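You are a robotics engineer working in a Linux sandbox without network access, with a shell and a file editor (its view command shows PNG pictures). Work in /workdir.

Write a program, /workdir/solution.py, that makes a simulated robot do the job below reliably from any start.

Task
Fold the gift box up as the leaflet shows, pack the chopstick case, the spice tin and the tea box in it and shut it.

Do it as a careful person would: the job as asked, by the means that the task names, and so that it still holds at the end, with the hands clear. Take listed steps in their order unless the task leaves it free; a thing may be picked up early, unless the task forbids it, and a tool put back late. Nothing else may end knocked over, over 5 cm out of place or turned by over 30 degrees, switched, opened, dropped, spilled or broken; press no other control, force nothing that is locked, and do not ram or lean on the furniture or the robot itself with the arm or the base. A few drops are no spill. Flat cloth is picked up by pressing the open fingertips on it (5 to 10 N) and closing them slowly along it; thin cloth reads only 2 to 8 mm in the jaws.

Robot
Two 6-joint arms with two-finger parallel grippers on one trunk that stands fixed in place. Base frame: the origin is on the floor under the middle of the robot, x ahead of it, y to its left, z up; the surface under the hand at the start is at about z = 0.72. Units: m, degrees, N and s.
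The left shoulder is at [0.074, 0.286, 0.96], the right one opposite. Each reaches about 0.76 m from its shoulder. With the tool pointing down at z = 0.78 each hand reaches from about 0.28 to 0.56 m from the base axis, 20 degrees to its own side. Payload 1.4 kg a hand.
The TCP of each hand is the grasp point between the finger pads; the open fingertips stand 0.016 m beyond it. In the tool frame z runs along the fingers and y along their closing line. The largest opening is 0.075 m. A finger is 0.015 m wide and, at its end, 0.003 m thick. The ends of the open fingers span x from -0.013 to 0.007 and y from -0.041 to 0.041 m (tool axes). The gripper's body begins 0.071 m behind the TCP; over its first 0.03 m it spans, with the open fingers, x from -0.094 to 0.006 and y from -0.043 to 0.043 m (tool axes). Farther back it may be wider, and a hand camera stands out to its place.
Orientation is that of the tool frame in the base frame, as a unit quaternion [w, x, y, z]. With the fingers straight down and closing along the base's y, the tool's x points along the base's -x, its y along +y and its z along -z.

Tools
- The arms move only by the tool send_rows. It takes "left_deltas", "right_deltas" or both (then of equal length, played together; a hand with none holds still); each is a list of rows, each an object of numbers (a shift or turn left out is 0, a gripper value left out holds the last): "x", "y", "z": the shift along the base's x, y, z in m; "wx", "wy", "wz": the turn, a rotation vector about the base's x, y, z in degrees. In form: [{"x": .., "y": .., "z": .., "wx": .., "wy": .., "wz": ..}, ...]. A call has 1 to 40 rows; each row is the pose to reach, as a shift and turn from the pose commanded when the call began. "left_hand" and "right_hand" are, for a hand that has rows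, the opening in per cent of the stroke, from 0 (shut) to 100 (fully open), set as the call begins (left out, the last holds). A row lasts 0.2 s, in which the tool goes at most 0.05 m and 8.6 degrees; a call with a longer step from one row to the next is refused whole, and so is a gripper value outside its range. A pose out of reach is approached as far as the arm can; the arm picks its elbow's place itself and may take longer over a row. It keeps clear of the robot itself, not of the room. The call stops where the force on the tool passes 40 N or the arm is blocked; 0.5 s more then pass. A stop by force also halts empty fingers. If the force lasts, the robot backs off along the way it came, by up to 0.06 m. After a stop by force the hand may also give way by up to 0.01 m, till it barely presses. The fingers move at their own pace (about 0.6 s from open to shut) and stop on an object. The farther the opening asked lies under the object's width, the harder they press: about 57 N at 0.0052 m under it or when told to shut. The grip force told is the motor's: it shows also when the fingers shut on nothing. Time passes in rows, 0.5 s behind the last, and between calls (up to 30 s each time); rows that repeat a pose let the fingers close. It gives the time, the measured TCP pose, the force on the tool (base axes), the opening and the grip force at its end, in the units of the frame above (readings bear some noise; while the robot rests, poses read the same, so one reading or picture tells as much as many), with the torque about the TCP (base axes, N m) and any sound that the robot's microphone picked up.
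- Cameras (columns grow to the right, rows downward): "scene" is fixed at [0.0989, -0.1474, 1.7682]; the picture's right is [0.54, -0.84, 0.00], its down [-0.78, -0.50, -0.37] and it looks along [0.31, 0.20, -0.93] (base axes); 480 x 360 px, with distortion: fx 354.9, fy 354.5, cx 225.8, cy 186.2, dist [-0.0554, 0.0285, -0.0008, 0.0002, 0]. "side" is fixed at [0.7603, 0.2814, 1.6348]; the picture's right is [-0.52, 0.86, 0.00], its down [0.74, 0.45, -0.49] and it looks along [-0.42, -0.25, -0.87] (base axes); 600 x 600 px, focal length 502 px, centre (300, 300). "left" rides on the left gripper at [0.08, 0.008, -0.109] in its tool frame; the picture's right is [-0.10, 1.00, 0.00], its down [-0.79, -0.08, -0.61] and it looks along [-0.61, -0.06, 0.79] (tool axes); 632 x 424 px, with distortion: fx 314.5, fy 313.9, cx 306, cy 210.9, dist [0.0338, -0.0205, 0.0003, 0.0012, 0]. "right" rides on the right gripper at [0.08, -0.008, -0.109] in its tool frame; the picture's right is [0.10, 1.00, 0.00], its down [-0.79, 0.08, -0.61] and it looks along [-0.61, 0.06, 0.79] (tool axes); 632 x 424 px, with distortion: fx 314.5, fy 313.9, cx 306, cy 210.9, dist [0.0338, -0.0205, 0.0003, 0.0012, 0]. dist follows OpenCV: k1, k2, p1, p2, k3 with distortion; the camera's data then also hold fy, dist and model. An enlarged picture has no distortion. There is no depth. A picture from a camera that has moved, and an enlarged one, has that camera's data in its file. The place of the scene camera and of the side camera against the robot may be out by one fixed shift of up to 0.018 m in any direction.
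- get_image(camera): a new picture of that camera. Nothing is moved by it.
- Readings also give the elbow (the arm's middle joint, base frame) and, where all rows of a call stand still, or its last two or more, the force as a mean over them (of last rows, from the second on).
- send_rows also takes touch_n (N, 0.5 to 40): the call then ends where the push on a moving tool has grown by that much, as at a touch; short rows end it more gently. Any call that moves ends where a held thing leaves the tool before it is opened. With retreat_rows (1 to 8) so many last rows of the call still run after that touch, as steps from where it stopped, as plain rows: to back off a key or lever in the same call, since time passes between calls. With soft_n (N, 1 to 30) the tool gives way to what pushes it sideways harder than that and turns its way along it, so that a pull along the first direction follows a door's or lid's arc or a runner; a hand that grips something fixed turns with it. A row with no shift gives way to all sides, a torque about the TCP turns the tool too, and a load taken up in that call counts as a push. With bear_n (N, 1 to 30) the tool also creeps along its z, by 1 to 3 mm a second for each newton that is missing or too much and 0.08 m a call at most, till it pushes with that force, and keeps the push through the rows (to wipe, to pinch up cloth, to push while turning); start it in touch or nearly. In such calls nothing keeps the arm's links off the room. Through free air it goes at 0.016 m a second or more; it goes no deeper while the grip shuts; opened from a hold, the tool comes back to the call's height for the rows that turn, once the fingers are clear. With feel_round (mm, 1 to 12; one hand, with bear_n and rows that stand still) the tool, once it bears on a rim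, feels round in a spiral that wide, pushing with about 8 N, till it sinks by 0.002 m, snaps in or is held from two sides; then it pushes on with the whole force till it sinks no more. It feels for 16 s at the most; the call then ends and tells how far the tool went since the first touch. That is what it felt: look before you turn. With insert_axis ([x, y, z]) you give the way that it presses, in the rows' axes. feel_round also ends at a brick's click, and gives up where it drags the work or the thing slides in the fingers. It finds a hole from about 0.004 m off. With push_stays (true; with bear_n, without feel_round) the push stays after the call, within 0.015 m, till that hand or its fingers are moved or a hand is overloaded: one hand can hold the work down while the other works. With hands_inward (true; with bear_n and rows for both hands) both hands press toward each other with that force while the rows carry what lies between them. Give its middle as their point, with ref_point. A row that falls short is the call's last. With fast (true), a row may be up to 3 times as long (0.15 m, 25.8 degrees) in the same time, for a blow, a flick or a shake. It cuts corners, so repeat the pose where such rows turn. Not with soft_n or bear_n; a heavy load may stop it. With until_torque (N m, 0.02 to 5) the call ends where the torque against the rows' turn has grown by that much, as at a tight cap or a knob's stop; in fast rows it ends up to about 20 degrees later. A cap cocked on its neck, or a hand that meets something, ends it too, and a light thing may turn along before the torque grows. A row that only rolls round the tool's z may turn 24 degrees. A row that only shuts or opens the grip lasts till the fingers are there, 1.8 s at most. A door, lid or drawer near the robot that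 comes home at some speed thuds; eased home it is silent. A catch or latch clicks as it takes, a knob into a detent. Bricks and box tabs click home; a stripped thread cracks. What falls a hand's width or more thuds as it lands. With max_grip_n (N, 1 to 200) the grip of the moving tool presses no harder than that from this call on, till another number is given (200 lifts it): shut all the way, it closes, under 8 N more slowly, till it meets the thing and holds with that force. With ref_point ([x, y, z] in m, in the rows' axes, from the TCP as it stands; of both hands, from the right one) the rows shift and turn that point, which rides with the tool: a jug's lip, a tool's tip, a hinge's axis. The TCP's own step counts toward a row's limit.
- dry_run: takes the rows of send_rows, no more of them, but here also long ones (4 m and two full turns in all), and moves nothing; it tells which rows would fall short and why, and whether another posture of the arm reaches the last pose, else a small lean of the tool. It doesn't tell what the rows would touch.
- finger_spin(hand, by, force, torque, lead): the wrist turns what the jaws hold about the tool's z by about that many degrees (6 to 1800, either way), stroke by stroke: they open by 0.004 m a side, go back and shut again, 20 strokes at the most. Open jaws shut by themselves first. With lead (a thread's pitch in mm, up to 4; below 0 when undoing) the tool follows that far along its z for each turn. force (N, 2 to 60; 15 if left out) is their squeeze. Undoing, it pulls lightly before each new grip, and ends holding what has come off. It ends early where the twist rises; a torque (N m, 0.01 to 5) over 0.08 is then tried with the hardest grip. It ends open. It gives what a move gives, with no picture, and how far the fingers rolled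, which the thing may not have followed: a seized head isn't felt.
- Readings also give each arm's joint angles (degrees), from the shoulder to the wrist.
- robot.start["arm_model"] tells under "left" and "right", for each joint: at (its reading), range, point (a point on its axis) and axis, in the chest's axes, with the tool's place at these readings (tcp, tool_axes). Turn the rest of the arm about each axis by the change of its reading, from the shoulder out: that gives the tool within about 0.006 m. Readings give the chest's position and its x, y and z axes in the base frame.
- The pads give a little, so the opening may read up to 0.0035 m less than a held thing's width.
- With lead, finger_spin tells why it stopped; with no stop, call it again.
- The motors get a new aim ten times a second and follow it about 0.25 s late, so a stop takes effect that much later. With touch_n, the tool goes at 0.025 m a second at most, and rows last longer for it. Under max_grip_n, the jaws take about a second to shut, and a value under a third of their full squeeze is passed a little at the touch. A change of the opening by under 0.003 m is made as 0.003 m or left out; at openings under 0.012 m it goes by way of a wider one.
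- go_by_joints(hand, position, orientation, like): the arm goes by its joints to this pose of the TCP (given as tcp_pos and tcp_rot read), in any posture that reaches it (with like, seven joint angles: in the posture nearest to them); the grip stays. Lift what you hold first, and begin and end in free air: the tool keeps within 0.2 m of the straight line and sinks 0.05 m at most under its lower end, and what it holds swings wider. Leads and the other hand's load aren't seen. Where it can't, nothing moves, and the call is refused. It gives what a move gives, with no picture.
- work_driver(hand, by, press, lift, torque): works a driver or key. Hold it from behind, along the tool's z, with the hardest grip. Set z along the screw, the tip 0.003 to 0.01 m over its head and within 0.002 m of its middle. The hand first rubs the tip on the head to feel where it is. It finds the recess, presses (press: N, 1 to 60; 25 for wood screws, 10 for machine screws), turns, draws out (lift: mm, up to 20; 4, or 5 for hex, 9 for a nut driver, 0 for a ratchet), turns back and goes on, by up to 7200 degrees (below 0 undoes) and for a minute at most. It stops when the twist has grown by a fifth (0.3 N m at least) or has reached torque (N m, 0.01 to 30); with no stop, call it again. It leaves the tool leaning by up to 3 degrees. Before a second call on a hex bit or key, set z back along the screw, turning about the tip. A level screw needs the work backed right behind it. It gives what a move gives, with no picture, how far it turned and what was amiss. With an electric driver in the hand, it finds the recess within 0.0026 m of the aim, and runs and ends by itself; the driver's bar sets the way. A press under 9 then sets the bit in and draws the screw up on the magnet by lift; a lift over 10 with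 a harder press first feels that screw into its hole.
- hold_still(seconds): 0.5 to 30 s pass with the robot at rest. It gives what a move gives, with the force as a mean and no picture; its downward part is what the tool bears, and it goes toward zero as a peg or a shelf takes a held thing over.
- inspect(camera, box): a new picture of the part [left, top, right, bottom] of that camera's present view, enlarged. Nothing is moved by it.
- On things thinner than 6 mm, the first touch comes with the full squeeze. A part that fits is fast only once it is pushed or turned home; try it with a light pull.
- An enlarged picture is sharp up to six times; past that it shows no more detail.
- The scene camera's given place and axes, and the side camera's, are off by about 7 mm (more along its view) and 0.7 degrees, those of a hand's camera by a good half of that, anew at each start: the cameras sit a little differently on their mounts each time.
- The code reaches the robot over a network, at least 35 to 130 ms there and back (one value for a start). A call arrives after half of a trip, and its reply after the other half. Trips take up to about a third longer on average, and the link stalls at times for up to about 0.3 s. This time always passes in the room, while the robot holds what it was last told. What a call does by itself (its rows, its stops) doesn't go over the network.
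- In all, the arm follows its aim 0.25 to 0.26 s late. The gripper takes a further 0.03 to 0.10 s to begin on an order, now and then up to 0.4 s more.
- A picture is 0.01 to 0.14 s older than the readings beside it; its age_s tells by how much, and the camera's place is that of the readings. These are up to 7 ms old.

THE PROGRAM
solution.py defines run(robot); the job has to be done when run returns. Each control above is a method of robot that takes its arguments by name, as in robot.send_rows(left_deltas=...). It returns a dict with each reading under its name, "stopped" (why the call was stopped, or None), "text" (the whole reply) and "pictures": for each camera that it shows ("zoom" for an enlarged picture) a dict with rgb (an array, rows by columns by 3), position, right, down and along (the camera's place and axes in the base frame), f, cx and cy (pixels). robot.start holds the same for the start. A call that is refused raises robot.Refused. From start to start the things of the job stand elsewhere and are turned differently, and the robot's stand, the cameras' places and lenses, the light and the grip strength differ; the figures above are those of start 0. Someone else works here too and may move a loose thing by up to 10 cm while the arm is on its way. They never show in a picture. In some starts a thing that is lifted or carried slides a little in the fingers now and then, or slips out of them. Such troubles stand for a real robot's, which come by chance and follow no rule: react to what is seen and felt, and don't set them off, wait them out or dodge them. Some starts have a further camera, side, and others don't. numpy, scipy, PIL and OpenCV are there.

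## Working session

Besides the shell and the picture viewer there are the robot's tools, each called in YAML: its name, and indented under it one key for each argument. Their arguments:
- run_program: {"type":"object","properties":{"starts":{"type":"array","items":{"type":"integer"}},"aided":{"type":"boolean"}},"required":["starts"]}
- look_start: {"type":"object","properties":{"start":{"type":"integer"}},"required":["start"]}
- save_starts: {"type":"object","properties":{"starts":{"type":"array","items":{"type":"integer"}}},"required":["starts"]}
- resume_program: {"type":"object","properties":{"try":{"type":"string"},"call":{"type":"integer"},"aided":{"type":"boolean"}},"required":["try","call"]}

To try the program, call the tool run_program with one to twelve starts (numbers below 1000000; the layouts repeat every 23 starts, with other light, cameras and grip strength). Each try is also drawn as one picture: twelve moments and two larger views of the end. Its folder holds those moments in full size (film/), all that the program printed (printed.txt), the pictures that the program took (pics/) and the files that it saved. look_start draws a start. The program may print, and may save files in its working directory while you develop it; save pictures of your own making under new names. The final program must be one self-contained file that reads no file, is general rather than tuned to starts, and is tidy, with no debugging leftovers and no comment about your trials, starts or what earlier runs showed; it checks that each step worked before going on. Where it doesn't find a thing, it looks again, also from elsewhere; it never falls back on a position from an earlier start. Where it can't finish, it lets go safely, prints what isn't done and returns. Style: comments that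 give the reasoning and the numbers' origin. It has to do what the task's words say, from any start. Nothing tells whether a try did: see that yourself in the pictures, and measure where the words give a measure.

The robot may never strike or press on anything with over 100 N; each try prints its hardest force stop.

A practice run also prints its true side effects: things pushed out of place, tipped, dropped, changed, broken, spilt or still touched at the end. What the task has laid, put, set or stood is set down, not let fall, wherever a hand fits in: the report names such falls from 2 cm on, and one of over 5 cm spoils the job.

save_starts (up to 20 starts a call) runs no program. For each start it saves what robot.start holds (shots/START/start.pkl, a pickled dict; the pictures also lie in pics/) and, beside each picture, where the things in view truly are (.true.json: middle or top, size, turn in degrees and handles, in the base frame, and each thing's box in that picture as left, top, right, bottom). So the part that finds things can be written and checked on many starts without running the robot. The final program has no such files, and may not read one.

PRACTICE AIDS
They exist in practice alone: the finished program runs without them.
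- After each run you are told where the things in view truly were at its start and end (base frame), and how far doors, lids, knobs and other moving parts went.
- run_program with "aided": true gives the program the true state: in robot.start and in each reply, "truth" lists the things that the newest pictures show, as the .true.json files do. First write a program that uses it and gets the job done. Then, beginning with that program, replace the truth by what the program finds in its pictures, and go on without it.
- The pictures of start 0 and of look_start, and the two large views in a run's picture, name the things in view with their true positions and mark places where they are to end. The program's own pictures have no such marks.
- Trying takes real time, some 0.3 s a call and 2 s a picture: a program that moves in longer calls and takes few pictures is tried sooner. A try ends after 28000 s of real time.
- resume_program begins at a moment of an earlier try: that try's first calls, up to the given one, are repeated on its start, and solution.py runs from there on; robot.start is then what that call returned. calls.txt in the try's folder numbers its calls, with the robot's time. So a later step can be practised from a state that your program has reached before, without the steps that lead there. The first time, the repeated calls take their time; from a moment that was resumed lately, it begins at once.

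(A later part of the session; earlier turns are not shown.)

run_program:
  starts: [52,59,85,77,68,48,55,61,46,30,37,44]
  aided: true

```text
start 52: the program ran to its end; ended at 982 s after 485 calls; force stops 0; side effects: none; picture: runs/104_start52/film.png
truly, at the start (base frame, m): gift box middle [0.535, 0.062, 0.721], turned 64.0 degrees; chopstick case middle [0.534, 0.348, 0.728], turned -128.0 degrees; gift box inside top [0.531, 0.063, 0.722], turned 64.0 degrees; spice tin middle [0.404, -0.322, 0.729], turned 117.0 degrees; tea box middle [0.478, -0.229, 0.729], turned -178.0 degrees; gift box tuck flap middle [0.305, 0.174, 0.721], turned to -0.0 degrees (shut 90.0, open 0.0); gift box lid middle [0.38, 0.137, 0.721], turned to -0.0 degrees (shut 90.0, open 0.0); gift box right lid wing middle [0.425, 0.233, 0.721], turned to 0.0 degrees (shut 90.0, open 0.0); gift box back wall middle [0.457, 0.1, 0.721], turned to -0.0 degrees (shut 90.0, open 0.0); gift box left lid wing middle [0.332, 0.043, 0.721], turned to 0.0 degrees (shut 90.0, open 0.0); gift box left inner wall middle [0.453, -0.108, 0.721], turned to 0.0 degrees (shut 90.0, open 0.0); gift box right back ear middle [0.508, 0.201, 0.721], turned to 0.0 degrees (shut 90.0, open 0.0); gift box left back ear middle [0.409, -0.003, 0.721], turned to 0.0 degrees (shut 90.0, open 0.0); gift box left wall top middle [0.467, -0.078, 0.721], turned to 0.0 degrees (shut 90.0, open 0.0); gift box left outer wall middle [0.482, -0.048, 0.721], turned to -0.0 degrees (shut 90.0, open 0.0); gift box right outer wall middle [0.588, 0.171, 0.721], turned to -0.0 degrees (shut 90.0, open 0.0)
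truly, at the end (base frame, m): gift box middle [0.385, -0.005, 0.721], turned -97.0 degrees; chopstick case middle [0.396, -0.004, 0.748], turned 83.0 degrees; gift box inside top [0.389, -0.005, 0.722], turned -97.0 degrees; spice tin middle [0.391, 0.024, 0.731], turned 171.0 degrees; tea box middle [0.385, -0.036, 0.731], turned 173.0 degrees
truly, parts that move: gift box tuck flap turns from 90 (shut) to 0 (open) degrees: -0 at the start, -0 to 120.1 on the way, 88.1 at the end; gift box lid turns from 90 (shut) to 0 (open) degrees: -0 at the start, -25.4 to 91.5 on the way, 91.5 at the end; gift box right lid wing turns from 90 (shut) to 0 (open) degrees: 0 at the start, -5.7 to 167.7 on the way, 92.9 at the end; gift box back wall turns from 90 (shut) to 0 (open) degrees: -0 at the start, -0 to 141.8 on the way, 90.7 at the end; gift box left lid wing turns from 90 (shut) to 0 (open) degrees: 0 at the start, 0 to 166.4 on the way, 91.9 at the end; gift box left inner wall turns from 90 (shut) to 0 (open) degrees: 0 at the start, -0.8 to 102.4 on the way, 89.7 at the end; gift box right back ear turns from 90 (shut) to 0 (open) degrees: 0 at the start, -5 to 159 on the way, 89.5 at the end; gift box left back ear turns from 90 (shut) to 0 (open) degrees: 0 at the start, -5 to 154.6 on the way, 89.5 at the end

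start 59: the program ran to its end; ended at 128 s after 98 calls; force stops 0; side effects: none; picture: runs/104_start59/film.png
truly, at the start (base frame, m): gift box middle [0.473, 0.07, 0.721], turned 106.0 degrees; chopstick case middle [0.357, 0.334, 0.728], turned -50.0 degrees; gift box inside top [0.469, 0.069, 0.722], turned 106.0 degrees; spice tin middle [0.283, -0.224, 0.729], turned -137.0 degrees; tea box middle [0.487, -0.273, 0.729], turned -11.0 degrees; gift box right back ear middle [0.359, 0.155, 0.721], turned to 0.0 degrees (shut 90.0, open 0.0); gift box right wall top middle [0.429, 0.219, 0.721], turned to 0.0 degrees (shut 90.0, open 0.0); gift box right inner wall middle [0.42, 0.251, 0.721], turned to 0.0 degrees (shut 90.0, open 0.0); gift box right outer wall middle [0.439, 0.187, 0.721], turned to -0.0 degrees (shut 90.0, open 0.0); gift box left lid wing middle [0.335, -0.08, 0.721], turned to 0.0 degrees (shut 90.0, open 0.0); gift box left back ear middle [0.423, -0.062, 0.721], turned to 0.0 degrees (shut 90.0, open 0.0); gift box right lid wing middle [0.276, 0.123, 0.721], turned to 0.0 degrees (shut 90.0, open 0.0); gift box right front ear middle [0.523, 0.203, 0.721], turned to -0.0 degrees (shut 90.0, open 0.0); gift box back wall middle [0.389, 0.046, 0.721], turned to -0.0 degrees (shut 90.0, open 0.0); gift box left inner wall middle [0.526, -0.11, 0.721], turned to 0.0 degrees (shut 90.0, open 0.0); gift box left wall top middle [0.516, -0.079, 0.721], turned to 0.0 degrees (shut 90.0, open 0.0)
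truly, at the end (base frame, m): gift box middle [0.473, 0.07, 0.721], turned 106.0 degrees; chopstick case middle [0.357, 0.334, 0.728], turned -50.0 degrees; gift box inside top [0.469, 0.069, 0.722], turned 106.0 degrees; spice tin middle [0.283, -0.224, 0.729], turned -137.0 degrees; tea box middle [0.487, -0.273, 0.729], turned -11.0 degrees; gift box right inner wall middle [0.42, 0.251, 0.721], turned to 0.0 degrees (shut 90.0, open 0.0); gift box right wall top middle [0.429, 0.219, 0.721], turned to 0.0 degrees (shut 90.0, open 0.0); gift box right outer wall middle [0.439, 0.187, 0.721], turned to -0.0 degrees (shut 90.0, open 0.0); gift box right back ear middle [0.359, 0.155, 0.721], turned to 0.0 degrees (shut 90.0, open 0.0); gift box right lid wing middle [0.276, 0.123, 0.721], turned to 0.0 degrees (shut 90.0, open 0.0)
truly, parts that move: gift box right back ear turns from 90 (shut) to 0 (open) degrees: 0 at the start, 0 to 0 on the way, 0 at the end; gift box right wall top turns from 90 (shut) to 0 (open) degrees: 0 at the start, 0 to 0 on the way, 0 at the end; gift box right inner wall turns from 90 (shut) to 0 (open) degrees: 0 at the start, 0 to 0 on the way, 0 at the end; gift box right outer wall turns from 90 (shut) to 0 (open) degrees: -0 at the start, -0 to -0 on the way, -0 at the end; gift box left lid wing turns from 90 (shut) to 0 (open) degrees: 0 at the start, 0 to 0 on the way, 0 at the end; gift box left back ear turns from 90 (shut) to 0 (open) degrees: 0 at the start, 0 to 0 on the way, 0 at the end; gift box right lid wing turns from 90 (shut) to 0 (open) degrees: 0 at the start, 0 to 0 on the way, 0 at the end; gift box right front ear turns from 90 (shut) to 0 (open) degrees: -0 at the start, -0 to -0 on the way, -0 at the end

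start 85: the program ran to its end; ended at 1097 s after 511 calls; force stops 0; side effects: gift box right dust is still touched; picture: runs/104_start85/film.png
truly, at the start (base frame, m): gift box middle [0.444, -0.075, 0.721], turned 44.0 degrees; chopstick case middle [0.449, 0.325, 0.728], turned -9.0 degrees; gift box inside top [0.441, -0.072, 0.722], turned 44.0 degrees; spice tin middle [0.435, -0.403, 0.729], turned -22.0 degrees; tea box middle [0.526, -0.336, 0.729], turned -86.0 degrees; gift box lid middle [0.325, 0.05, 0.721], turned to -0.0 degrees (shut 90.0, open 0.0); gift box tuck flap middle [0.268, 0.11, 0.721], turned to -0.0 degrees (shut 90.0, open 0.0); gift box right lid wing middle [0.401, 0.124, 0.721], turned to 0.0 degrees (shut 90.0, open 0.0); gift box left front ear middle [0.421, -0.215, 0.721], turned to -0.0 degrees (shut 90.0, open 0.0); gift box back wall middle [0.384, -0.012, 0.721], turned to -0.0 degrees (shut 90.0, open 0.0); gift box left lid wing middle [0.248, -0.022, 0.721], turned to 0.0 degrees (shut 90.0, open 0.0); gift box left inner wall middle [0.308, -0.205, 0.721], turned to 0.0 degrees (shut 90.0, open 0.0); gift box left wall top middle [0.332, -0.182, 0.721], turned to 0.0 degrees (shut 90.0, open 0.0); gift box right back ear middle [0.467, 0.065, 0.721], turned to 0.0 degrees (shut 90.0, open 0.0); gift box left outer wall middle [0.356, -0.159, 0.721], turned to -0.0 degrees (shut 90.0, open 0.0); gift box left back ear middle [0.303, -0.091, 0.721], turned to 0.0 degrees (shut 90.0, open 0.0)
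truly, at the end (base frame, m): gift box middle [0.178, 0.07, 0.716], turned -90.0 degrees; chopstick case middle [0.194, 0.066, 0.745], turned -88.0 degrees; spice tin middle [0.189, 0.098, 0.727], turned 1.0 degrees; tea box middle [0.191, 0.036, 0.727], turned 1.0 degrees; gift box left lid wing middle [0.195, 0.163, 0.835], turned to 64.2 degrees (shut 90.0, open 0.0); gift box left wall top middle [0.17, 0.159, 0.777], turned to 96.6 degrees (shut 90.0, open 0.0); gift box left back ear middle [0.205, 0.159, 0.749], turned to 89.5 degrees (shut 90.0, open 0.0); gift box left outer wall middle [0.174, 0.161, 0.746], turned to 89.6 degrees (shut 90.0, open 0.0); gift box left inner wall middle [0.174, 0.156, 0.746], turned to 83.3 degrees (shut 90.0, open 0.0); gift box left front ear middle [0.143, 0.158, 0.741], turned to 89.5 degrees (shut 90.0, open 0.0); gift box tuck flap middle [0.178, 0.07, 0.892], turned to 79.6 degrees (shut 90.0, open 0.0); gift box lid middle [0.216, 0.07, 0.838], turned to 4.3 degrees (shut 90.0, open 0.0)
truly, parts that move: gift box lid turns from 90 (shut) to 0 (open) degrees: -0 at the start, -23.5 to 22.1 on the way, 4.3 at the end; gift box tuck flap turns from 90 (shut) to 0 (open) degrees: -0 at the start, -0 to 158.7 on the way, 79.6 at the end; gift box right lid wing turns from 90 (shut) to 0 (open) degrees: 0 at the start, -5.1 to 172 on the way, 104 at the end; gift box left front ear turns from 90 (shut) to 0 (open) degrees: -0 at the start, -22 to 167.7 on the way, 89.5 at the end; gift box back wall turns from 90 (shut) to 0 (open) degrees: -0 at the start, -0 to 140.5 on the way, 89.2 at the end; gift box left lid wing turns from 90 (shut) to 0 (open) degrees: 0 at the start, 0 to 123.1 on the way, 64.2 at the end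; gift box left inner wall turns from 90 (shut) to 0 (open) degrees: 0 at the start, 0 to 105.7 on the way, 83.3 at the end; gift box left wall top turns from 90 (shut) to 0 (open) degrees: 0 at the start, 0 to 103.5 on the way, 96.6 at the end

start 77: the program ran to its end; ended at 1031 s after 472 calls; force stops 0; side effects: none; picture: runs/104_start77/film.png
truly, at the start (base frame, m): gift box middle [0.478, 0.076, 0.721], turned -72.0 degrees; chopstick case middle [0.542, 0.48, 0.728], turned -37.0 degrees; gift box inside top [0.482, 0.078, 0.722], turned -72.0 degrees; spice tin middle [0.408, -0.256, 0.729], turned -64.0 degrees; tea box middle [0.666, -0.179, 0.729], turned 104.0 degrees; gift box left front ear middle [0.363, 0.159, 0.721], turned to -0.0 degrees (shut 90.0, open 0.0); gift box left outer wall middle [0.441, 0.193, 0.721], turned to -0.0 degrees (shut 90.0, open 0.0); gift box left wall top middle [0.431, 0.225, 0.721], turned to 0.0 degrees (shut 90.0, open 0.0); gift box left inner wall middle [0.421, 0.256, 0.721], turned to 0.0 degrees (shut 90.0, open 0.0); gift box right front ear middle [0.431, -0.057, 0.721], turned to -0.0 degrees (shut 90.0, open 0.0); gift box front wall middle [0.395, 0.05, 0.721], turned to 0.0 degrees (shut 90.0, open 0.0); gift box left back ear middle [0.525, 0.21, 0.721], turned to 0.0 degrees (shut 90.0, open 0.0); gift box right outer wall middle [0.515, -0.04, 0.721], turned to -0.0 degrees (shut 90.0, open 0.0); gift box right wall top middle [0.525, -0.072, 0.721], turned to 0.0 degrees (shut 90.0, open 0.0); gift box back wall middle [0.561, 0.103, 0.721], turned to -0.0 degrees (shut 90.0, open 0.0); gift box right inner wall middle [0.535, -0.103, 0.721], turned to 0.0 degrees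 (shut 90.0, open 0.0)
truly, at the end (base frame, m): gift box middle [0.397, -0.006, 0.721], turned -94.0 degrees; chopstick case middle [0.408, -0.005, 0.748], turned -94.0 degrees; gift box inside top [0.401, -0.006, 0.722], turned -94.0 degrees; spice tin middle [0.409, 0.027, 0.731], turned -6.0 degrees; tea box middle [0.398, -0.036, 0.731], turned 176.0 degrees
truly, parts that move: gift box left front ear turns from 90 (shut) to 0 (open) degrees: -0 at the start, -24.7 to 167.1 on the way, 89.5 at the end; gift box left outer wall turns from 90 (shut) to 0 (open) degrees: -0 at the start, -0.2 to 90.4 on the way, 89.6 at the end; gift box left wall top turns from 90 (shut) to 0 (open) degrees: 0 at the start, 0 to 103.4 on the way, 90.2 at the end; gift box left inner wall turns from 90 (shut) to 0 (open) degrees: 0 at the start, 0 to 109.1 on the way, 90 at the end; gift box right front ear turns from 90 (shut) to 0 (open) degrees: -0 at the start, -24.7 to 165.4 on the way, 89.5 at the end; gift box front wall turns from 90 (shut) to 0 (open) degrees: 0 at the start, 0 to 151 on the way, 89.4 at the end; gift box left back ear turns from 90 (shut) to 0 (open) degrees: 0 at the start, -2.7 to 154.9 on the way, 89.5 at the end; gift box right outer wall turns from 90 (shut) to 0 (open) degrees: -0 at the start, -0 to 90.4 on the way, 89.6 at the end

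start 68: the program ran to its end; ended at 1006 s after 486 calls; force stops 0; side effects: none; picture: runs/104_start68/film.png
truly, at the start (base frame, m): gift box middle [0.404, 0.079, 0.721], turned 179.0 degrees; chopstick case middle [0.383, 0.356, 0.728], turned 117.0 degrees; gift box inside top [0.404, 0.075, 0.722], turned 179.0 degrees; spice tin middle [0.348, -0.297, 0.729], turned 100.0 degrees; tea box middle [0.525, -0.253, 0.729], turned 178.0 degrees; gift box right lid wing middle [0.296, -0.094, 0.721], turned to 0.0 degrees (shut 90.0, open 0.0); gift box right back ear middle [0.29, -0.005, 0.721], turned to 0.0 degrees (shut 90.0, open 0.0); gift box lid middle [0.402, -0.094, 0.721], turned to -0.0 degrees (shut 90.0, open 0.0); gift box right front ear middle [0.292, 0.166, 0.721], turned to -0.0 degrees (shut 90.0, open 0.0); gift box right outer wall middle [0.282, 0.08, 0.721], turned to -0.0 degrees (shut 90.0, open 0.0); gift box back wall middle [0.403, -0.008, 0.721], turned to -0.0 degrees (shut 90.0, open 0.0); gift box tuck flap middle [0.401, -0.177, 0.721], turned to -0.0 degrees (shut 90.0, open 0.0); gift box right wall top middle [0.249, 0.081, 0.721], turned to -0.0 degrees (shut 90.0, open 0.0); gift box front wall middle [0.405, 0.165, 0.721], turned to 0.0 degrees (shut 90.0, open 0.0); gift box right inner wall middle [0.216, 0.081, 0.721], turned to -0.0 degrees (shut 90.0, open 0.0); gift box left lid wing middle [0.507, -0.097, 0.721], turned to 0.0 degrees (shut 90.0, open 0.0)
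truly, at the end (base frame, m): gift box middle [0.401, 0.003, 0.721], turned -88.0 degrees; chopstick case middle [0.406, 0.001, 0.748], turned 93.0 degrees; gift box inside top [0.405, 0.003, 0.722], turned -88.0 degrees; spice tin middle [0.398, 0.033, 0.731], turned -178.0 degrees; tea box middle [0.402, -0.028, 0.731], turned -178.0 degrees; gift box left lid wing middle [0.466, 0.11, 0.838], turned to -1.0 degrees (shut 90.0, open 0.0); gift box left wall top middle [0.398, 0.091, 0.783], turned to 87.9 degrees (shut 90.0, open 0.0)
truly, parts that move: gift box right lid wing turns from 90 (shut) to 0 (open) degrees: 0 at the start, 0 to 1.4 on the way, 1.3 at the end; gift box right back ear turns from 90 (shut) to 0 (open) degrees: 0 at the start, -5.7 to 160.9 on the way, 89.5 at the end; gift box lid turns from 90 (shut) to 0 (open) degrees: -0 at the start, -24.4 to 9.6 on the way, -11.3 at the end; gift box right front ear turns from 90 (shut) to 0 (open) degrees: -0 at the start, -14.7 to 166.5 on the way, 89.5 at the end; gift box right outer wall turns from 90 (shut) to 0 (open) degrees: -0 at the start, -0 to 90.4 on the way, 89.6 at the end; gift box back wall turns from 90 (shut) to 0 (open) degrees: -0 at the start, -0 to 142.2 on the way, 89.5 at the end; gift box tuck flap turns from 90 (shut) to 0 (open) degrees: -0 at the start, -0 to 54 on the way, 25.7 at the end; gift box right wall top turns from 90 (shut) to 0 (open) degrees: -0 at the start, -0 to 103.7 on the way, 88.5 at the end

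start 48: the program ran to its end; ended at 848 s after 408 calls; force stops 0; side effects: none; picture: runs/104_start48/film.png
truly, at the start (base frame, m): gift box middle [0.433, -0.024, 0.721], turned -174.0 degrees; chopstick case middle [0.48, 0.209, 0.728], turned 40.0 degrees; gift box inside top [0.433, -0.028, 0.722], turned -174.0 degrees; spice tin middle [0.451, -0.385, 0.729], turned -95.0 degrees; tea box middle [0.365, -0.458, 0.729], turned 43.0 degrees; gift box right lid wing middle [0.348, -0.209, 0.721], turned to 0.0 degrees (shut 90.0, open 0.0); gift box right back ear middle [0.33, -0.122, 0.721], turned to 0.0 degrees (shut 90.0, open 0.0); gift box lid middle [0.453, -0.196, 0.721], turned to -0.0 degrees (shut 90.0, open 0.0); gift box tuck flap middle [0.462, -0.278, 0.721], turned to -0.0 degrees (shut 90.0, open 0.0); gift box back wall middle [0.443, -0.111, 0.721], turned to -0.0 degrees (shut 90.0, open 0.0); gift box right outer wall middle [0.312, -0.038, 0.721], turned to -0.0 degrees (shut 90.0, open 0.0); gift box right wall top middle [0.279, -0.042, 0.721], turned to 0.0 degrees (shut 90.0, open 0.0); gift box right inner wall middle [0.246, -0.045, 0.721], turned to 0.0 degrees (shut 90.0, open 0.0); gift box left lid wing middle [0.558, -0.185, 0.721], turned to 0.0 degrees (shut 90.0, open 0.0); gift box left back ear middle [0.555, -0.096, 0.721], turned to 0.0 degrees (shut 90.0, open 0.0); gift box right front ear middle [0.311, 0.048, 0.721], turned to -0.0 degrees (shut 90.0, open 0.0)
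truly, at the end (base frame, m): gift box middle [0.404, 0.002, 0.721], turned -90.0 degrees; chopstick case middle [0.477, 0.37, 0.728], turned 1.0 degrees; gift box inside top [0.408, 0.002, 0.722], turned -90.0 degrees; spice tin middle [0.404, 0.032, 0.731], turned 1.0 degrees; tea box middle [0.406, -0.032, 0.731], turned 0.0 degrees
truly, parts that move: gift box right lid wing turns from 90 (shut) to 0 (open) degrees: 0 at the start, 0 to 1.5 on the way, 1.4 at the end; gift box right back ear turns from 90 (shut) to 0 (open) degrees: 0 at the start, -2.1 to 156.2 on the way, 89.5 at the end; gift box lid turns from 90 (shut) to 0 (open) degrees: -0 at the start, -20.3 to 9.5 on the way, -7.6 at the end; gift box tuck flap turns from 90 (shut) to 0 (open) degrees: -0 at the start, -0 to 66.3 on the way, 18.8 at the end; gift box back wall turns from 90 (shut) to 0 (open) degrees: -0 at the start, -0 to 139.1 on the way, 89.2 at the end; gift box right outer wall turns from 90 (shut) to 0 (open) degrees: -0 at the start, -0 to 90.4 on the way, 89.6 at the end; gift box right wall top turns from 90 (shut) to 0 (open) degrees: 0 at the start, 0 to 103.6 on the way, 88.8 at the end; gift box right inner wall turns from 90 (shut) to 0 (open) degrees: 0 at the start, 0 to 108.5 on the way, 91.5 at the end

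start 55: the program ran to its end; ended at 1132 s after 537 calls; force stops 0; side effects: none; picture: runs/104_start55/film.png
truly, at the start (base frame, m): gift box middle [0.379, 0.047, 0.721], turned -126.0 degrees; chopstick case middle [0.343, 0.406, 0.728], turned 27.0 degrees; gift box inside top [0.382, 0.045, 0.722], turned -126.0 degrees; spice tin middle [0.344, -0.327, 0.729], turned -81.0 degrees; tea box middle [0.45, -0.306, 0.729], turned 99.0 degrees; gift box right inner wall middle [0.268, -0.105, 0.721], turned to 0.0 degrees (shut 90.0, open 0.0); gift box front wall middle [0.309, 0.098, 0.721], turned to 0.0 degrees (shut 90.0, open 0.0); gift box right wall top middle [0.287, -0.078, 0.721], turned to 0.0 degrees (shut 90.0, open 0.0); gift box left front ear middle [0.377, 0.189, 0.721], turned to -0.0 degrees (shut 90.0, open 0.0); gift box right outer wall middle [0.307, -0.052, 0.721], turned to -0.0 degrees (shut 90.0, open 0.0); gift box right back ear middle [0.381, -0.095, 0.721], turned to 0.0 degrees (shut 90.0, open 0.0); gift box left outer wall middle [0.451, 0.146, 0.721], turned to -0.0 degrees (shut 90.0, open 0.0); gift box right front ear middle [0.243, 0.006, 0.721], turned to -0.0 degrees (shut 90.0, open 0.0); gift box right lid wing middle [0.457, -0.141, 0.721], turned to 0.0 degrees (shut 90.0, open 0.0); gift box left wall top middle [0.471, 0.172, 0.721], turned to 0.0 degrees (shut 90.0, open 0.0); gift box left inner wall middle [0.49, 0.199, 0.721], turned to 0.0 degrees (shut 90.0, open 0.0)
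truly, at the end (base frame, m): gift box middle [0.413, 0.007, 0.721], turned -89.0 degrees; chopstick case middle [0.421, 0.008, 0.748], turned -88.0 degrees; gift box inside top [0.417, 0.008, 0.722], turned -89.0 degrees; spice tin middle [0.422, 0.039, 0.731], turned 1.0 degrees; tea box middle [0.427, -0.023, 0.731], turned -179.0 degrees
truly, parts that move: gift box right inner wall turns from 90 (shut) to 0 (open) degrees: 0 at the start, 0 to 107.1 on the way, 92.2 at the end; gift box front wall turns from 90 (shut) to 0 (open) degrees: 0 at the start, 0 to 147.4 on the way, 89.8 at the end; gift box right wall top turns from 90 (shut) to 0 (open) degrees: 0 at the start, 0 to 103.4 on the way, 87.7 at the end; gift box left front ear turns from 90 (shut) to 0 (open) degrees: -0 at the start, -13.5 to 166.6 on the way, 89.5 at the end; gift box right outer wall turns from 90 (shut) to 0 (open) degrees: -0 at the start, -0 to 90.4 on the way, 89.6 at the end; gift box right back ear turns from 90 (shut) to 0 (open) degrees: 0 at the start, -3.9 to 163.3 on the way, 89.5 at the end; gift box left outer wall turns from 90 (shut) to 0 (open) degrees: -0 at the start, -0 to 90.4 on the way, 89.6 at the end; gift box right front ear turns from 90 (shut) to 0 (open) degrees: -0 at the start, -13.5 to 167.1 on the way, 89.5 at the end

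start 61: the program ran to its end; ended at 1068 s after 488 calls; force stops 0; side effects: none; picture: runs/104_start61/film.png
truly, at the start (base frame, m): gift box middle [0.475, -0.102, 0.721], turned 91.0 degrees; chopstick case middle [0.307, 0.097, 0.728], turned -177.0 degrees; gift box inside top [0.471, -0.102, 0.722], turned 91.0 degrees; spice tin middle [0.384, -0.432, 0.729], turned -134.0 degrees; tea box middle [0.539, -0.422, 0.729], turned -163.0 degrees; gift box right lid wing middle [0.299, 0.0, 0.721], turned to 0.0 degrees (shut 90.0, open 0.0); gift box right back ear middle [0.387, 0.009, 0.721], turned to 0.0 degrees (shut 90.0, open 0.0); gift box lid middle [0.303, -0.106, 0.721], turned to -0.0 degrees (shut 90.0, open 0.0); gift box tuck flap middle [0.22, -0.108, 0.721], turned to -0.0 degrees (shut 90.0, open 0.0); gift box left lid wing middle [0.304, -0.212, 0.721], turned to 0.0 degrees (shut 90.0, open 0.0); gift box back wall middle [0.388, -0.104, 0.721], turned to -0.0 degrees (shut 90.0, open 0.0); gift box left back ear middle [0.393, -0.217, 0.721], turned to 0.0 degrees (shut 90.0, open 0.0); gift box right outer wall middle [0.473, 0.02, 0.721], turned to -0.0 degrees (shut 90.0, open 0.0); gift box right wall top middle [0.472, 0.053, 0.721], turned to 0.0 degrees (shut 90.0, open 0.0); gift box right inner wall middle [0.471, 0.086, 0.721], turned to 0.0 degrees (shut 90.0, open 0.0); gift box left inner wall middle [0.48, -0.29, 0.721], turned to 0.0 degrees (shut 90.0, open 0.0)
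truly, at the end (base frame, m): gift box middle [0.41, 0.002, 0.721], turned -92.0 degrees; chopstick case middle [0.419, 0.003, 0.748], turned 88.0 degrees; gift box inside top [0.414, 0.002, 0.722], turned -92.0 degrees; spice tin middle [0.414, 0.032, 0.731], turned 178.0 degrees; tea box middle [0.411, -0.029, 0.731], turned 177.0 degrees
truly, parts that move: gift box right lid wing turns from 90 (shut) to 0 (open) degrees: 0 at the start, 0 to 169.4 on the way, 94.2 at the end; gift box right back ear turns from 90 (shut) to 0 (open) degrees: 0 at the start, -3.9 to 158.6 on the way, 89.5 at the end; gift box lid turns from 90 (shut) to 0 (open) degrees: -0 at the start, -21.4 to 91.5 on the way, 91.5 at the end; gift box tuck flap turns from 90 (shut) to 0 (open) degrees: -0 at the start, -0 to 109.9 on the way, 88.1 at the end; gift box left lid wing turns from 90 (shut) to 0 (open) degrees: 0 at the start, -4.7 to 171 on the way, 94 at the end; gift box back wall turns from 90 (shut) to 0 (open) degrees: -0 at the start, -0 to 140.8 on the way, 90.7 at the end; gift box left back ear turns from 90 (shut) to 0 (open) degrees: 0 at the start, -3.9 to 159.1 on the way, 89.5 at the end; gift box right outer wall turns from 90 (shut) to 0 (open) degrees: -0 at the start, -0 to 90.4 on the way, 89.6 at the end

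start 46: the program ran to its end; ended at 903 s after 438 calls; force stops 0; side effects: none; picture: runs/104_start46/film.png
truly, at the start (base frame, m): gift box middle [0.45, -0.078, 0.721], turned 14.0 degrees; chopstick case middle [0.241, 0.301, 0.728], turned 122.0 degrees; gift box inside top [0.449, -0.075, 0.722], turned 14.0 degrees; spice tin middle [0.323, -0.272, 0.729], turned -18.0 degrees; tea box middle [0.417, -0.412, 0.729], turned -19.0 degrees; gift box left lid wing middle [0.306, 0.066, 0.721], turned to 0.0 degrees (shut 90.0, open 0.0); gift box left back ear middle [0.32, -0.022, 0.721], turned to 0.0 degrees (shut 90.0, open 0.0); gift box lid middle [0.409, 0.09, 0.721], turned to -0.0 degrees (shut 90.0, open 0.0); gift box back wall middle [0.429, 0.006, 0.721], turned to -0.0 degrees (shut 90.0, open 0.0); gift box left wall top middle [0.299, -0.115, 0.721], turned to 0.0 degrees (shut 90.0, open 0.0); gift box left outer wall middle [0.331, -0.107, 0.721], turned to -0.0 degrees (shut 90.0, open 0.0); gift box left inner wall middle [0.267, -0.123, 0.721], turned to 0.0 degrees (shut 90.0, open 0.0); gift box tuck flap middle [0.389, 0.17, 0.721], turned to -0.0 degrees (shut 90.0, open 0.0); gift box left front ear middle [0.36, -0.188, 0.721], turned to -0.0 degrees (shut 90.0, open 0.0); gift box right lid wing middle [0.512, 0.116, 0.721], turned to 0.0 degrees (shut 90.0, open 0.0); gift box front wall middle [0.471, -0.163, 0.721], turned to 0.0 degrees (shut 90.0, open 0.0)
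truly, at the end (base frame, m): gift box middle [0.403, -0.007, 0.721], turned -90.0 degrees; chopstick case middle [0.413, -0.004, 0.748], turned 91.0 degrees; gift box inside top [0.407, -0.007, 0.722], turned -90.0 degrees; spice tin middle [0.41, 0.025, 0.731], turned 0.0 degrees; tea box middle [0.408, -0.035, 0.731], turned 0.0 degrees
truly, parts that move: gift box left lid wing turns from 90 (shut) to 0 (open) degrees: 0 at the start, 0 to 167.1 on the way, 92.5 at the end; gift box left back ear turns from 90 (shut) to 0 (open) degrees: 0 at the start, -6.3 to 156.4 on the way, 89.5 at the end; gift box lid turns from 90 (shut) to 0 (open) degrees: -0 at the start, -26.1 to 91.5 on the way, 91.5 at the end; gift box back wall turns from 90 (shut) to 0 (open) degrees: -0 at the start, -0 to 142.7 on the way, 90.7 at the end; gift box left wall top turns from 90 (shut) to 0 (open) degrees: 0 at the start, 0 to 103.8 on the way, 89.6 at the end; gift box left outer wall turns from 90 (shut) to 0 (open) degrees: -0 at the start, -0 to 90.4 on the way, 89.6 at the end; gift box left inner wall turns from 90 (shut) to 0 (open) degrees: 0 at the start, 0 to 104.8 on the way, 90.6 at the end; gift box tuck flap turns from 90 (shut) to 0 (open) degrees: -0 at the start, -0 to 125.3 on the way, 88.1 at the end

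start 30: the program ran to its end; ended at 930 s after 444 calls; force stops 0; side effects: none; picture: runs/104_start30/film.png
truly, at the start (base frame, m): gift box middle [0.429, -0.045, 0.721], turned -125.0 degrees; chopstick case middle [0.494, 0.314, 0.728], turned 161.0 degrees; gift box inside top [0.433, -0.047, 0.722], turned -125.0 degrees; spice tin middle [0.351, -0.319, 0.729], turned 116.0 degrees; tea box middle [0.598, -0.392, 0.729], turned 30.0 degrees; gift box right inner wall middle [0.321, -0.199, 0.721], turned to 0.0 degrees (shut 90.0, open 0.0); gift box right wall top middle [0.34, -0.172, 0.721], turned to 0.0 degrees (shut 90.0, open 0.0); gift box right outer wall middle [0.359, -0.145, 0.721], turned to -0.0 degrees (shut 90.0, open 0.0); gift box right back ear middle [0.434, -0.186, 0.721], turned to 0.0 degrees (shut 90.0, open 0.0); gift box right front ear middle [0.294, -0.089, 0.721], turned to -0.0 degrees (shut 90.0, open 0.0); gift box right lid wing middle [0.511, -0.231, 0.721], turned to 0.0 degrees (shut 90.0, open 0.0); gift box front wall middle [0.358, 0.005, 0.721], turned to 0.0 degrees (shut 90.0, open 0.0); gift box left front ear middle [0.424, 0.097, 0.721], turned to -0.0 degrees (shut 90.0, open 0.0); gift box back wall middle [0.501, -0.095, 0.721], turned to -0.0 degrees (shut 90.0, open 0.0); gift box lid middle [0.571, -0.144, 0.721], turned to -0.0 degrees (shut 90.0, open 0.0); gift box left outer wall middle [0.499, 0.055, 0.721], turned to -0.0 degrees (shut 90.0, open 0.0)
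truly, at the end (base frame, m): gift box middle [0.411, -0.007, 0.721], turned -92.0 degrees; chopstick case middle [0.42, -0.007, 0.748], turned 87.0 degrees; gift box inside top [0.415, -0.007, 0.722], turned -92.0 degrees; spice tin middle [0.413, 0.023, 0.731], turned 176.0 degrees; tea box middle [0.414, -0.039, 0.731], turned -3.0 degrees
truly, parts that move: gift box right inner wall turns from 90 (shut) to 0 (open) degrees: 0 at the start, 0 to 105.1 on the way, 92.5 at the end; gift box right wall top turns from 90 (shut) to 0 (open) degrees: 0 at the start, 0 to 103.5 on the way, 87.5 at the end; gift box right outer wall turns from 90 (shut) to 0 (open) degrees: -0 at the start, -0 to 90.4 on the way, 89.6 at the end; gift box right back ear turns from 90 (shut) to 0 (open) degrees: 0 at the start, -2.9 to 157.5 on the way, 89.5 at the end; gift box right front ear turns from 90 (shut) to 0 (open) degrees: -0 at the start, -18.5 to 165.9 on the way, 89.5 at the end; gift box right lid wing turns from 90 (shut) to 0 (open) degrees: 0 at the start, 0 to 172 on the way, 94.7 at the end; gift box front wall turns from 90 (shut) to 0 (open) degrees: 0 at the start, 0 to 148.8 on the way, 89.4 at the end; gift box left front ear turns from 90 (shut) to 0 (open) degrees: -0 at the start, -18.5 to 168.1 on the way, 89.5 at the end

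start 37: the program ran to its end; ended at 1198 s after 479 calls; force stops 0; side effects: none; picture: runs/104_start37/film.png
truly, at the start (base frame, m): gift box middle [0.49, 0.027, 0.721], turned 40.0 degrees; chopstick case middle [0.591, 0.422, 0.728], turned 3.0 degrees; gift box inside top [0.487, 0.03, 0.722], turned 40.0 degrees; spice tin middle [0.582, -0.237, 0.729], turned -108.0 degrees; tea box middle [0.685, -0.31, 0.729], turned 72.0 degrees; gift box left lid wing middle [0.296, 0.092, 0.721], turned to 0.0 degrees (shut 90.0, open 0.0); gift box lid middle [0.378, 0.159, 0.721], turned to -0.0 degrees (shut 90.0, open 0.0); gift box tuck flap middle [0.325, 0.222, 0.721], turned to -0.0 degrees (shut 90.0, open 0.0); gift box left back ear middle [0.348, 0.019, 0.721], turned to 0.0 degrees (shut 90.0, open 0.0); gift box back wall middle [0.433, 0.094, 0.721], turned to -0.0 degrees (shut 90.0, open 0.0); gift box right lid wing middle [0.458, 0.228, 0.721], turned to 0.0 degrees (shut 90.0, open 0.0); gift box left outer wall middle [0.396, -0.052, 0.721], turned to -0.0 degrees (shut 90.0, open 0.0); gift box left wall top middle [0.371, -0.073, 0.721], turned to -0.0 degrees (shut 90.0, open 0.0); gift box right back ear middle [0.521, 0.165, 0.721], turned to 0.0 degrees (shut 90.0, open 0.0); gift box left inner wall middle [0.346, -0.094, 0.721], turned to -0.0 degrees (shut 90.0, open 0.0); gift box right outer wall middle [0.583, 0.105, 0.721], turned to -0.0 degrees (shut 90.0, open 0.0)
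truly, at the end (base frame, m): gift box middle [0.411, -0.034, 0.721], turned 6.0 degrees; chopstick case middle [0.591, 0.422, 0.728], turned 3.0 degrees; gift box inside top [0.41, -0.03, 0.722], turned 6.0 degrees; spice tin middle [0.582, -0.237, 0.729], turned -108.0 degrees; tea box middle [0.685, -0.31, 0.729], turned 72.0 degrees; gift box tuck flap middle [0.386, 0.219, 0.73], turned to 18.4 degrees (shut 90.0, open 0.0); gift box left front ear middle [0.306, -0.128, 0.73], turned to 0.0 degrees (shut 90.0, open 0.0); gift box left lid wing middle [0.288, 0.129, 0.721], turned to 0.0 degrees (shut 90.0, open 0.0)
truly, parts that move: gift box left lid wing turns from 90 (shut) to 0 (open) degrees: 0 at the start, 0 to 0 on the way, 0 at the end; gift box lid turns from 90 (shut) to 0 (open) degrees: -0 at the start, -0.6 to -0 on the way, -0.5 at the end; gift box tuck flap turns from 90 (shut) to 0 (open) degrees: -0 at the start, -0 to 53.9 on the way, 18.4 at the end; gift box left back ear turns from 90 (shut) to 0 (open) degrees: 0 at the start, 0 to 0 on the way, 0 at the end; gift box back wall turns from 90 (shut) to 0 (open) degrees: -0 at the start, -0.1 to 0.4 on the way, 0.3 at the end; gift box right lid wing turns from 90 (shut) to 0 (open) degrees: 0 at the start, 0 to 0.1 on the way, 0.1 at the end; gift box left outer wall turns from 90 (shut) to 0 (open) degrees: -0 at the start, -0.2 to -0 on the way, -0 at the end; gift box left wall top turns from 90 (shut) to 0 (open) degrees: -0 at the start, -0 to -0 on the way, -0 at the end

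start 44: the program ran to its end; ended at 963 s after 457 calls; force stops 0; side effects: none; picture: runs/104_start44/film.png
truly, at the start (base frame, m): gift box middle [0.54, 0.059, 0.721], turned 128.0 degrees; chopstick case middle [0.501, 0.291, 0.728], turned -93.0 degrees; gift box inside top [0.536, 0.057, 0.722], turned 128.0 degrees; spice tin middle [0.696, -0.336, 0.729], turned -138.0 degrees; tea box middle [0.465, -0.262, 0.729], turned 93.0 degrees; gift box right inner wall middle [0.425, 0.208, 0.721], turned to 0.0 degrees (shut 90.0, open 0.0); gift box right wall top middle [0.445, 0.182, 0.721], turned to 0.0 degrees (shut 90.0, open 0.0); gift box right back ear middle [0.403, 0.097, 0.721], turned to 0.0 degrees (shut 90.0, open 0.0); gift box right outer wall middle [0.465, 0.156, 0.721], turned to -0.0 degrees (shut 90.0, open 0.0); gift box right lid wing middle [0.337, 0.037, 0.721], turned to 0.0 degrees (shut 90.0, open 0.0); gift box right front ear middle [0.538, 0.201, 0.721], turned to -0.0 degrees (shut 90.0, open 0.0); gift box back wall middle [0.471, 0.006, 0.721], turned to -0.0 degrees (shut 90.0, open 0.0); gift box tuck flap middle [0.337, -0.097, 0.721], turned to -0.0 degrees (shut 90.0, open 0.0); gift box lid middle [0.403, -0.046, 0.721], turned to -0.0 degrees (shut 90.0, open 0.0); gift box front wall middle [0.608, 0.112, 0.721], turned to 0.0 degrees (shut 90.0, open 0.0); gift box left lid wing middle [0.467, -0.131, 0.721], turned to 0.0 degrees (shut 90.0, open 0.0)
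truly, at the end (base frame, m): gift box middle [0.404, -0.004, 0.721], turned -93.0 degrees; chopstick case middle [0.408, -0.003, 0.748], turned 88.0 degrees; gift box inside top [0.408, -0.004, 0.722], turned -93.0 degrees; spice tin middle [0.405, 0.027, 0.731], turned 176.0 degrees; tea box middle [0.4, -0.036, 0.731], turned -4.0 degrees
truly, parts that move: gift box right inner wall turns from 90 (shut) to 0 (open) degrees: 0 at the start, 0 to 105 on the way, 92.7 at the end; gift box right wall top turns from 90 (shut) to 0 (open) degrees: 0 at the start, 0 to 103.7 on the way, 87.4 at the end; gift box right back ear turns from 90 (shut) to 0 (open) degrees: 0 at the start, -3.7 to 157.4 on the way, 89.5 at the end; gift box right outer wall turns from 90 (shut) to 0 (open) degrees: -0 at the start, -0 to 90.4 on the way, 89.6 at the end; gift box right lid wing turns from 90 (shut) to 0 (open) degrees: 0 at the start, 0 to 165.1 on the way, 90.7 at the end; gift box right front ear turns from 90 (shut) to 0 (open) degrees: -0 at the start, -17.6 to 166.9 on the way, 89.5 at the end; gift box back wall turns from 90 (shut) to 0 (open) degrees: -0 at the start, -0 to 140.6 on the way, 90.7 at the end; gift box tuck flap turns from 90 (shut) to 0 (open) degrees: -0 at the start, -0 to 114.4 on the way, 88.1 at the end
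```

```bash
cd /workdir && cp -r src src_104; src/s | cut -c1-520
```

```text
30: cal=46 edges=130 walls=158 ears=234 side=273 sides=307 pack=367 wings=412 tuck=427 shut=439 
37: cal=45 edges=99 <walls: the flat box does not follow the hands> <walls: the flat box does not follow the hands> <walls: the flat box does not follow the hands> <walls: the flat box does not follow the hands> <walls: the flat box does not follow the hands> <[('run', 1593), ('<module>', 1), ('attempt', 1054)] Failed('five tries have failed')> 
44: cal=45 edges=137 walls=165 ears=242 side=281 sides=315 pack=382 wings=426 tuck=440 shut=452 
46: cal=45 edges=121 walls=149 ears=227 side=267 sides=302 pack=361 wings=406 tuck=421 shut=433 
48: cal=45 edges=136 walls=168 ears=246 side=286 sides=320 <pack: the chopstick case has been moved> <pack: the chopstick case has been moved> <pack: the chopstick case has been moved> <pack: the chopstick case has been moved> <pack: the chopstick case has been moved> <[('run', 1593), ('<module>', 1), ('attempt', 1054)] Failed('five tries have failed')> 
52: cal=44 <edges: the spice tin has been moved> edges=165 walls=193 ears=271 side=310 sides=344 pack=407 wings=453 tuck=468 shut=480 
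55: cal=43 edges=139 walls=169 ears=247 side=286 sides=320 pack=379 wings=425 <tuck: the tuck flap is folded by only 25 degrees> <tuck: the tuck flap is folded by only 25 degrees> <tuck: the tuck flap is folded by only 25 degrees> <tuck: the tuck flap is folded by only 25 degrees> <tuck: the tuck flap is folded by only 25 degrees> <[('run', 1593), ('<module>', 1), ('attempt', 1054)] Failed('five tries have failed')> 
59: cal=39 <edges: the chopstick case has been moved> <edges: the chopstick case has been moved> <edges: the chopstick case has been moved> <edges: the chopstick case has been moved> <edges: the chopstick case has been moved> <[('run', 1593), ('<module>', 1), ('attempt', 1054)] Failed('five tries have failed')> 
61: cal=46 <edges: the chopstick case has been moved> edges=139 walls=171 ears=249 side=289 sides=324 <pack: the spice tin is not to be seen> pack=400 wings=444 <tuck: the box has been moved> tuck=471 shut=483 
68: cal=41 <edges: the tea box has been moved> edges=146 walls=176 ears=254 side=294 sides=329 pack=389 <wing: the right hand cannot reach> <wing: the right hand cannot reach> <wing: the right hand cannot reach> <wing: the right hand cannot reach> <wing: the right hand cannot reach> <[('run', 1593), ('<module>', 1), ('attempt', 1054)] Failed('five tries have failed')> 
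77: cal=43 edges=133 walls=161 ears=239 side=279 sides=314 pack=374 <wing: the right hand cannot reach> wings=440 tuck=455 shut=467 
85: cal=45 edges=129 walls=159 ears=236 side=276 sides=311 pack=371 wings=417 tuck=443 <shut: the right hand is off its path> <shut: the right hand is off its path> <shut: the box is not where and as it should be> <shut: the box is not where and as it should be> <shut: the box is not where and as it should be> <[('run', 1593), ('<module>', 1), ('attempt', 1054)] Failed('five tries have failed')> 
```

```bash
cd /workdir; wc -l src/*.py; cat src/mk; cat src/l; cat src/s; cat src/ed.py; ls runs | tail -20
```

```text
   85 src/a_geometry.py
   95 src/b_shapes.py
  213 src/c_vision.py
  145 src/d_arm.py
  103 src/dbg.py
  297 src/e_rig.py
    7 src/ed.py
  162 src/f_goods.py
   14 src/fake.py
  485 src/g_job.py
   20 src/off.py
   12 src/t1.py
   14 src/t10.py
    9 src/t11.py
   10 src/t12.py
   16 src/t13.py
    9 src/t14.py
   21 src/t2.py
   14 src/t3.py
   18 src/t4.py
   31 src/t5.py
   18 src/t6.py
   10 src/t7.py
   19 src/t8.py
    6 src/t9.py
    8 src/x.py
    5 src/x2.py
 1846 total
#!/usr/bin/env python3
# mk [RUN_startN/cp_name] [last step] : writes x.py and builds.  env SHOW=a,b AID=1
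import sys,os
A=lambda f,*x:'; '.join('g.%s(%s)'%(f,repr(v) if v else '') if os.environ.get('ONCE') else 'g.attempt(g.%s%s)'%(f,', %r'%v if v else '') for v in x or [0])
S=[('cal',A('survey')),('edges',A('edges')),('walls',A('walls')),('ears',A('ears',-1,1)),('side',A('side',1)),('sides',A('side',-1)),('pack',A('pack','spice tin','tea box','chopstick case')),('wings',A('wing',1,-1)),('tuck',A('tuck')),('shut',A('shut'))]
specs=[x.split('/') for x in sys.argv[1:] if '/' in x]; last=([x for x in sys.argv[1:] if '/' not in x] or ['shut'])[0]; specs=[(x+[last])[:3] for x in specs]
L=['SHOW = %r'%os.environ.get('SHOW','').split(','),'STEPS = %r'%S,'@guarded','def run(robot):','    g, first, last = '+('resume(robot, %r)'%specs if specs else 'fresh(robot), None, %r'%last),'    N = [None] + [n for n, _ in STEPS]','    for n, c in STEPS[N.index(first):N.index(last)]: exec(c); checkpoint(g, n)']
open('/workdir/src/x.py','w').write(os.environ.get('PRE','')+'\n'+'\n'.join(L)+'\n'); os.system('/workdir/src/b')
#!/bin/bash
# l [grep -v pattern] : log of the newest run
cd /workdir/runs; n=${R:-$(ls | tail -1 | cut -c1-3)}; for d in ${n}_start${S:-*}; do echo == $d; sed -n "/${FROM:-.}/,/${TO:-zzzz}/p" $d/out.txt | grep -Ev " spot |^sight|^width${1:+|$1}" | cut -c1-${W:-170}; done
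#!/bin/bash
# s [run]: one line per start: checkpoints, failures, stops
cd /workdir/runs; n=${1:-$(ls | tail -1 | cut -c1-3)}; for d in $(ls -d ${n}_start* | sort -V); do echo -n "${d#*start}: "; grep -E "^CHECK|^[a-z_]+: |^\[\(|^!" $d/out.txt | grep -Ev "heard: click|held thing left" | sed -E 's/CHECKPOINT (\w+) ([0-9]+).*/\1=\2/; s/^([^=]*)$/<\1>/' | cut -c1-150 | tr '\n' ' '; echo; done
def sub(f,a,b):
    import glob; f=glob.glob('/workdir/src/'+f+('_*.py' if len(f)==1 else '.py'))[0]
    s=open(f).read(); assert s.count(a)==1,(f,a,s.count(a)); open(f,'w').write(s.replace(a,b))
def redef(f,name,new):
    import glob,re; f=glob.glob('/workdir/src/'+f+('_*.py' if len(f)==1 else '.py'))[0]; s=open(f).read()
    m=re.search(r'^( {0,4})def %s\(.*\n((\1 .*)?\n)*'%name,s,re.M); old=m[0]; tail=len(old)-len(old.rstrip('\n'))
    open(f,'w').write(s.replace(old,new.strip('\n')+'\n'*tail if new else ''))
096_start62
097_start32
098_start29
099_start32
100_start32
101_start32
102_start32
103_start32
104_start30
104_start37
104_start44
104_start46
104_start48
104_start52
104_start55
104_start59
104_start61
104_start68
104_start77
104_start85
```

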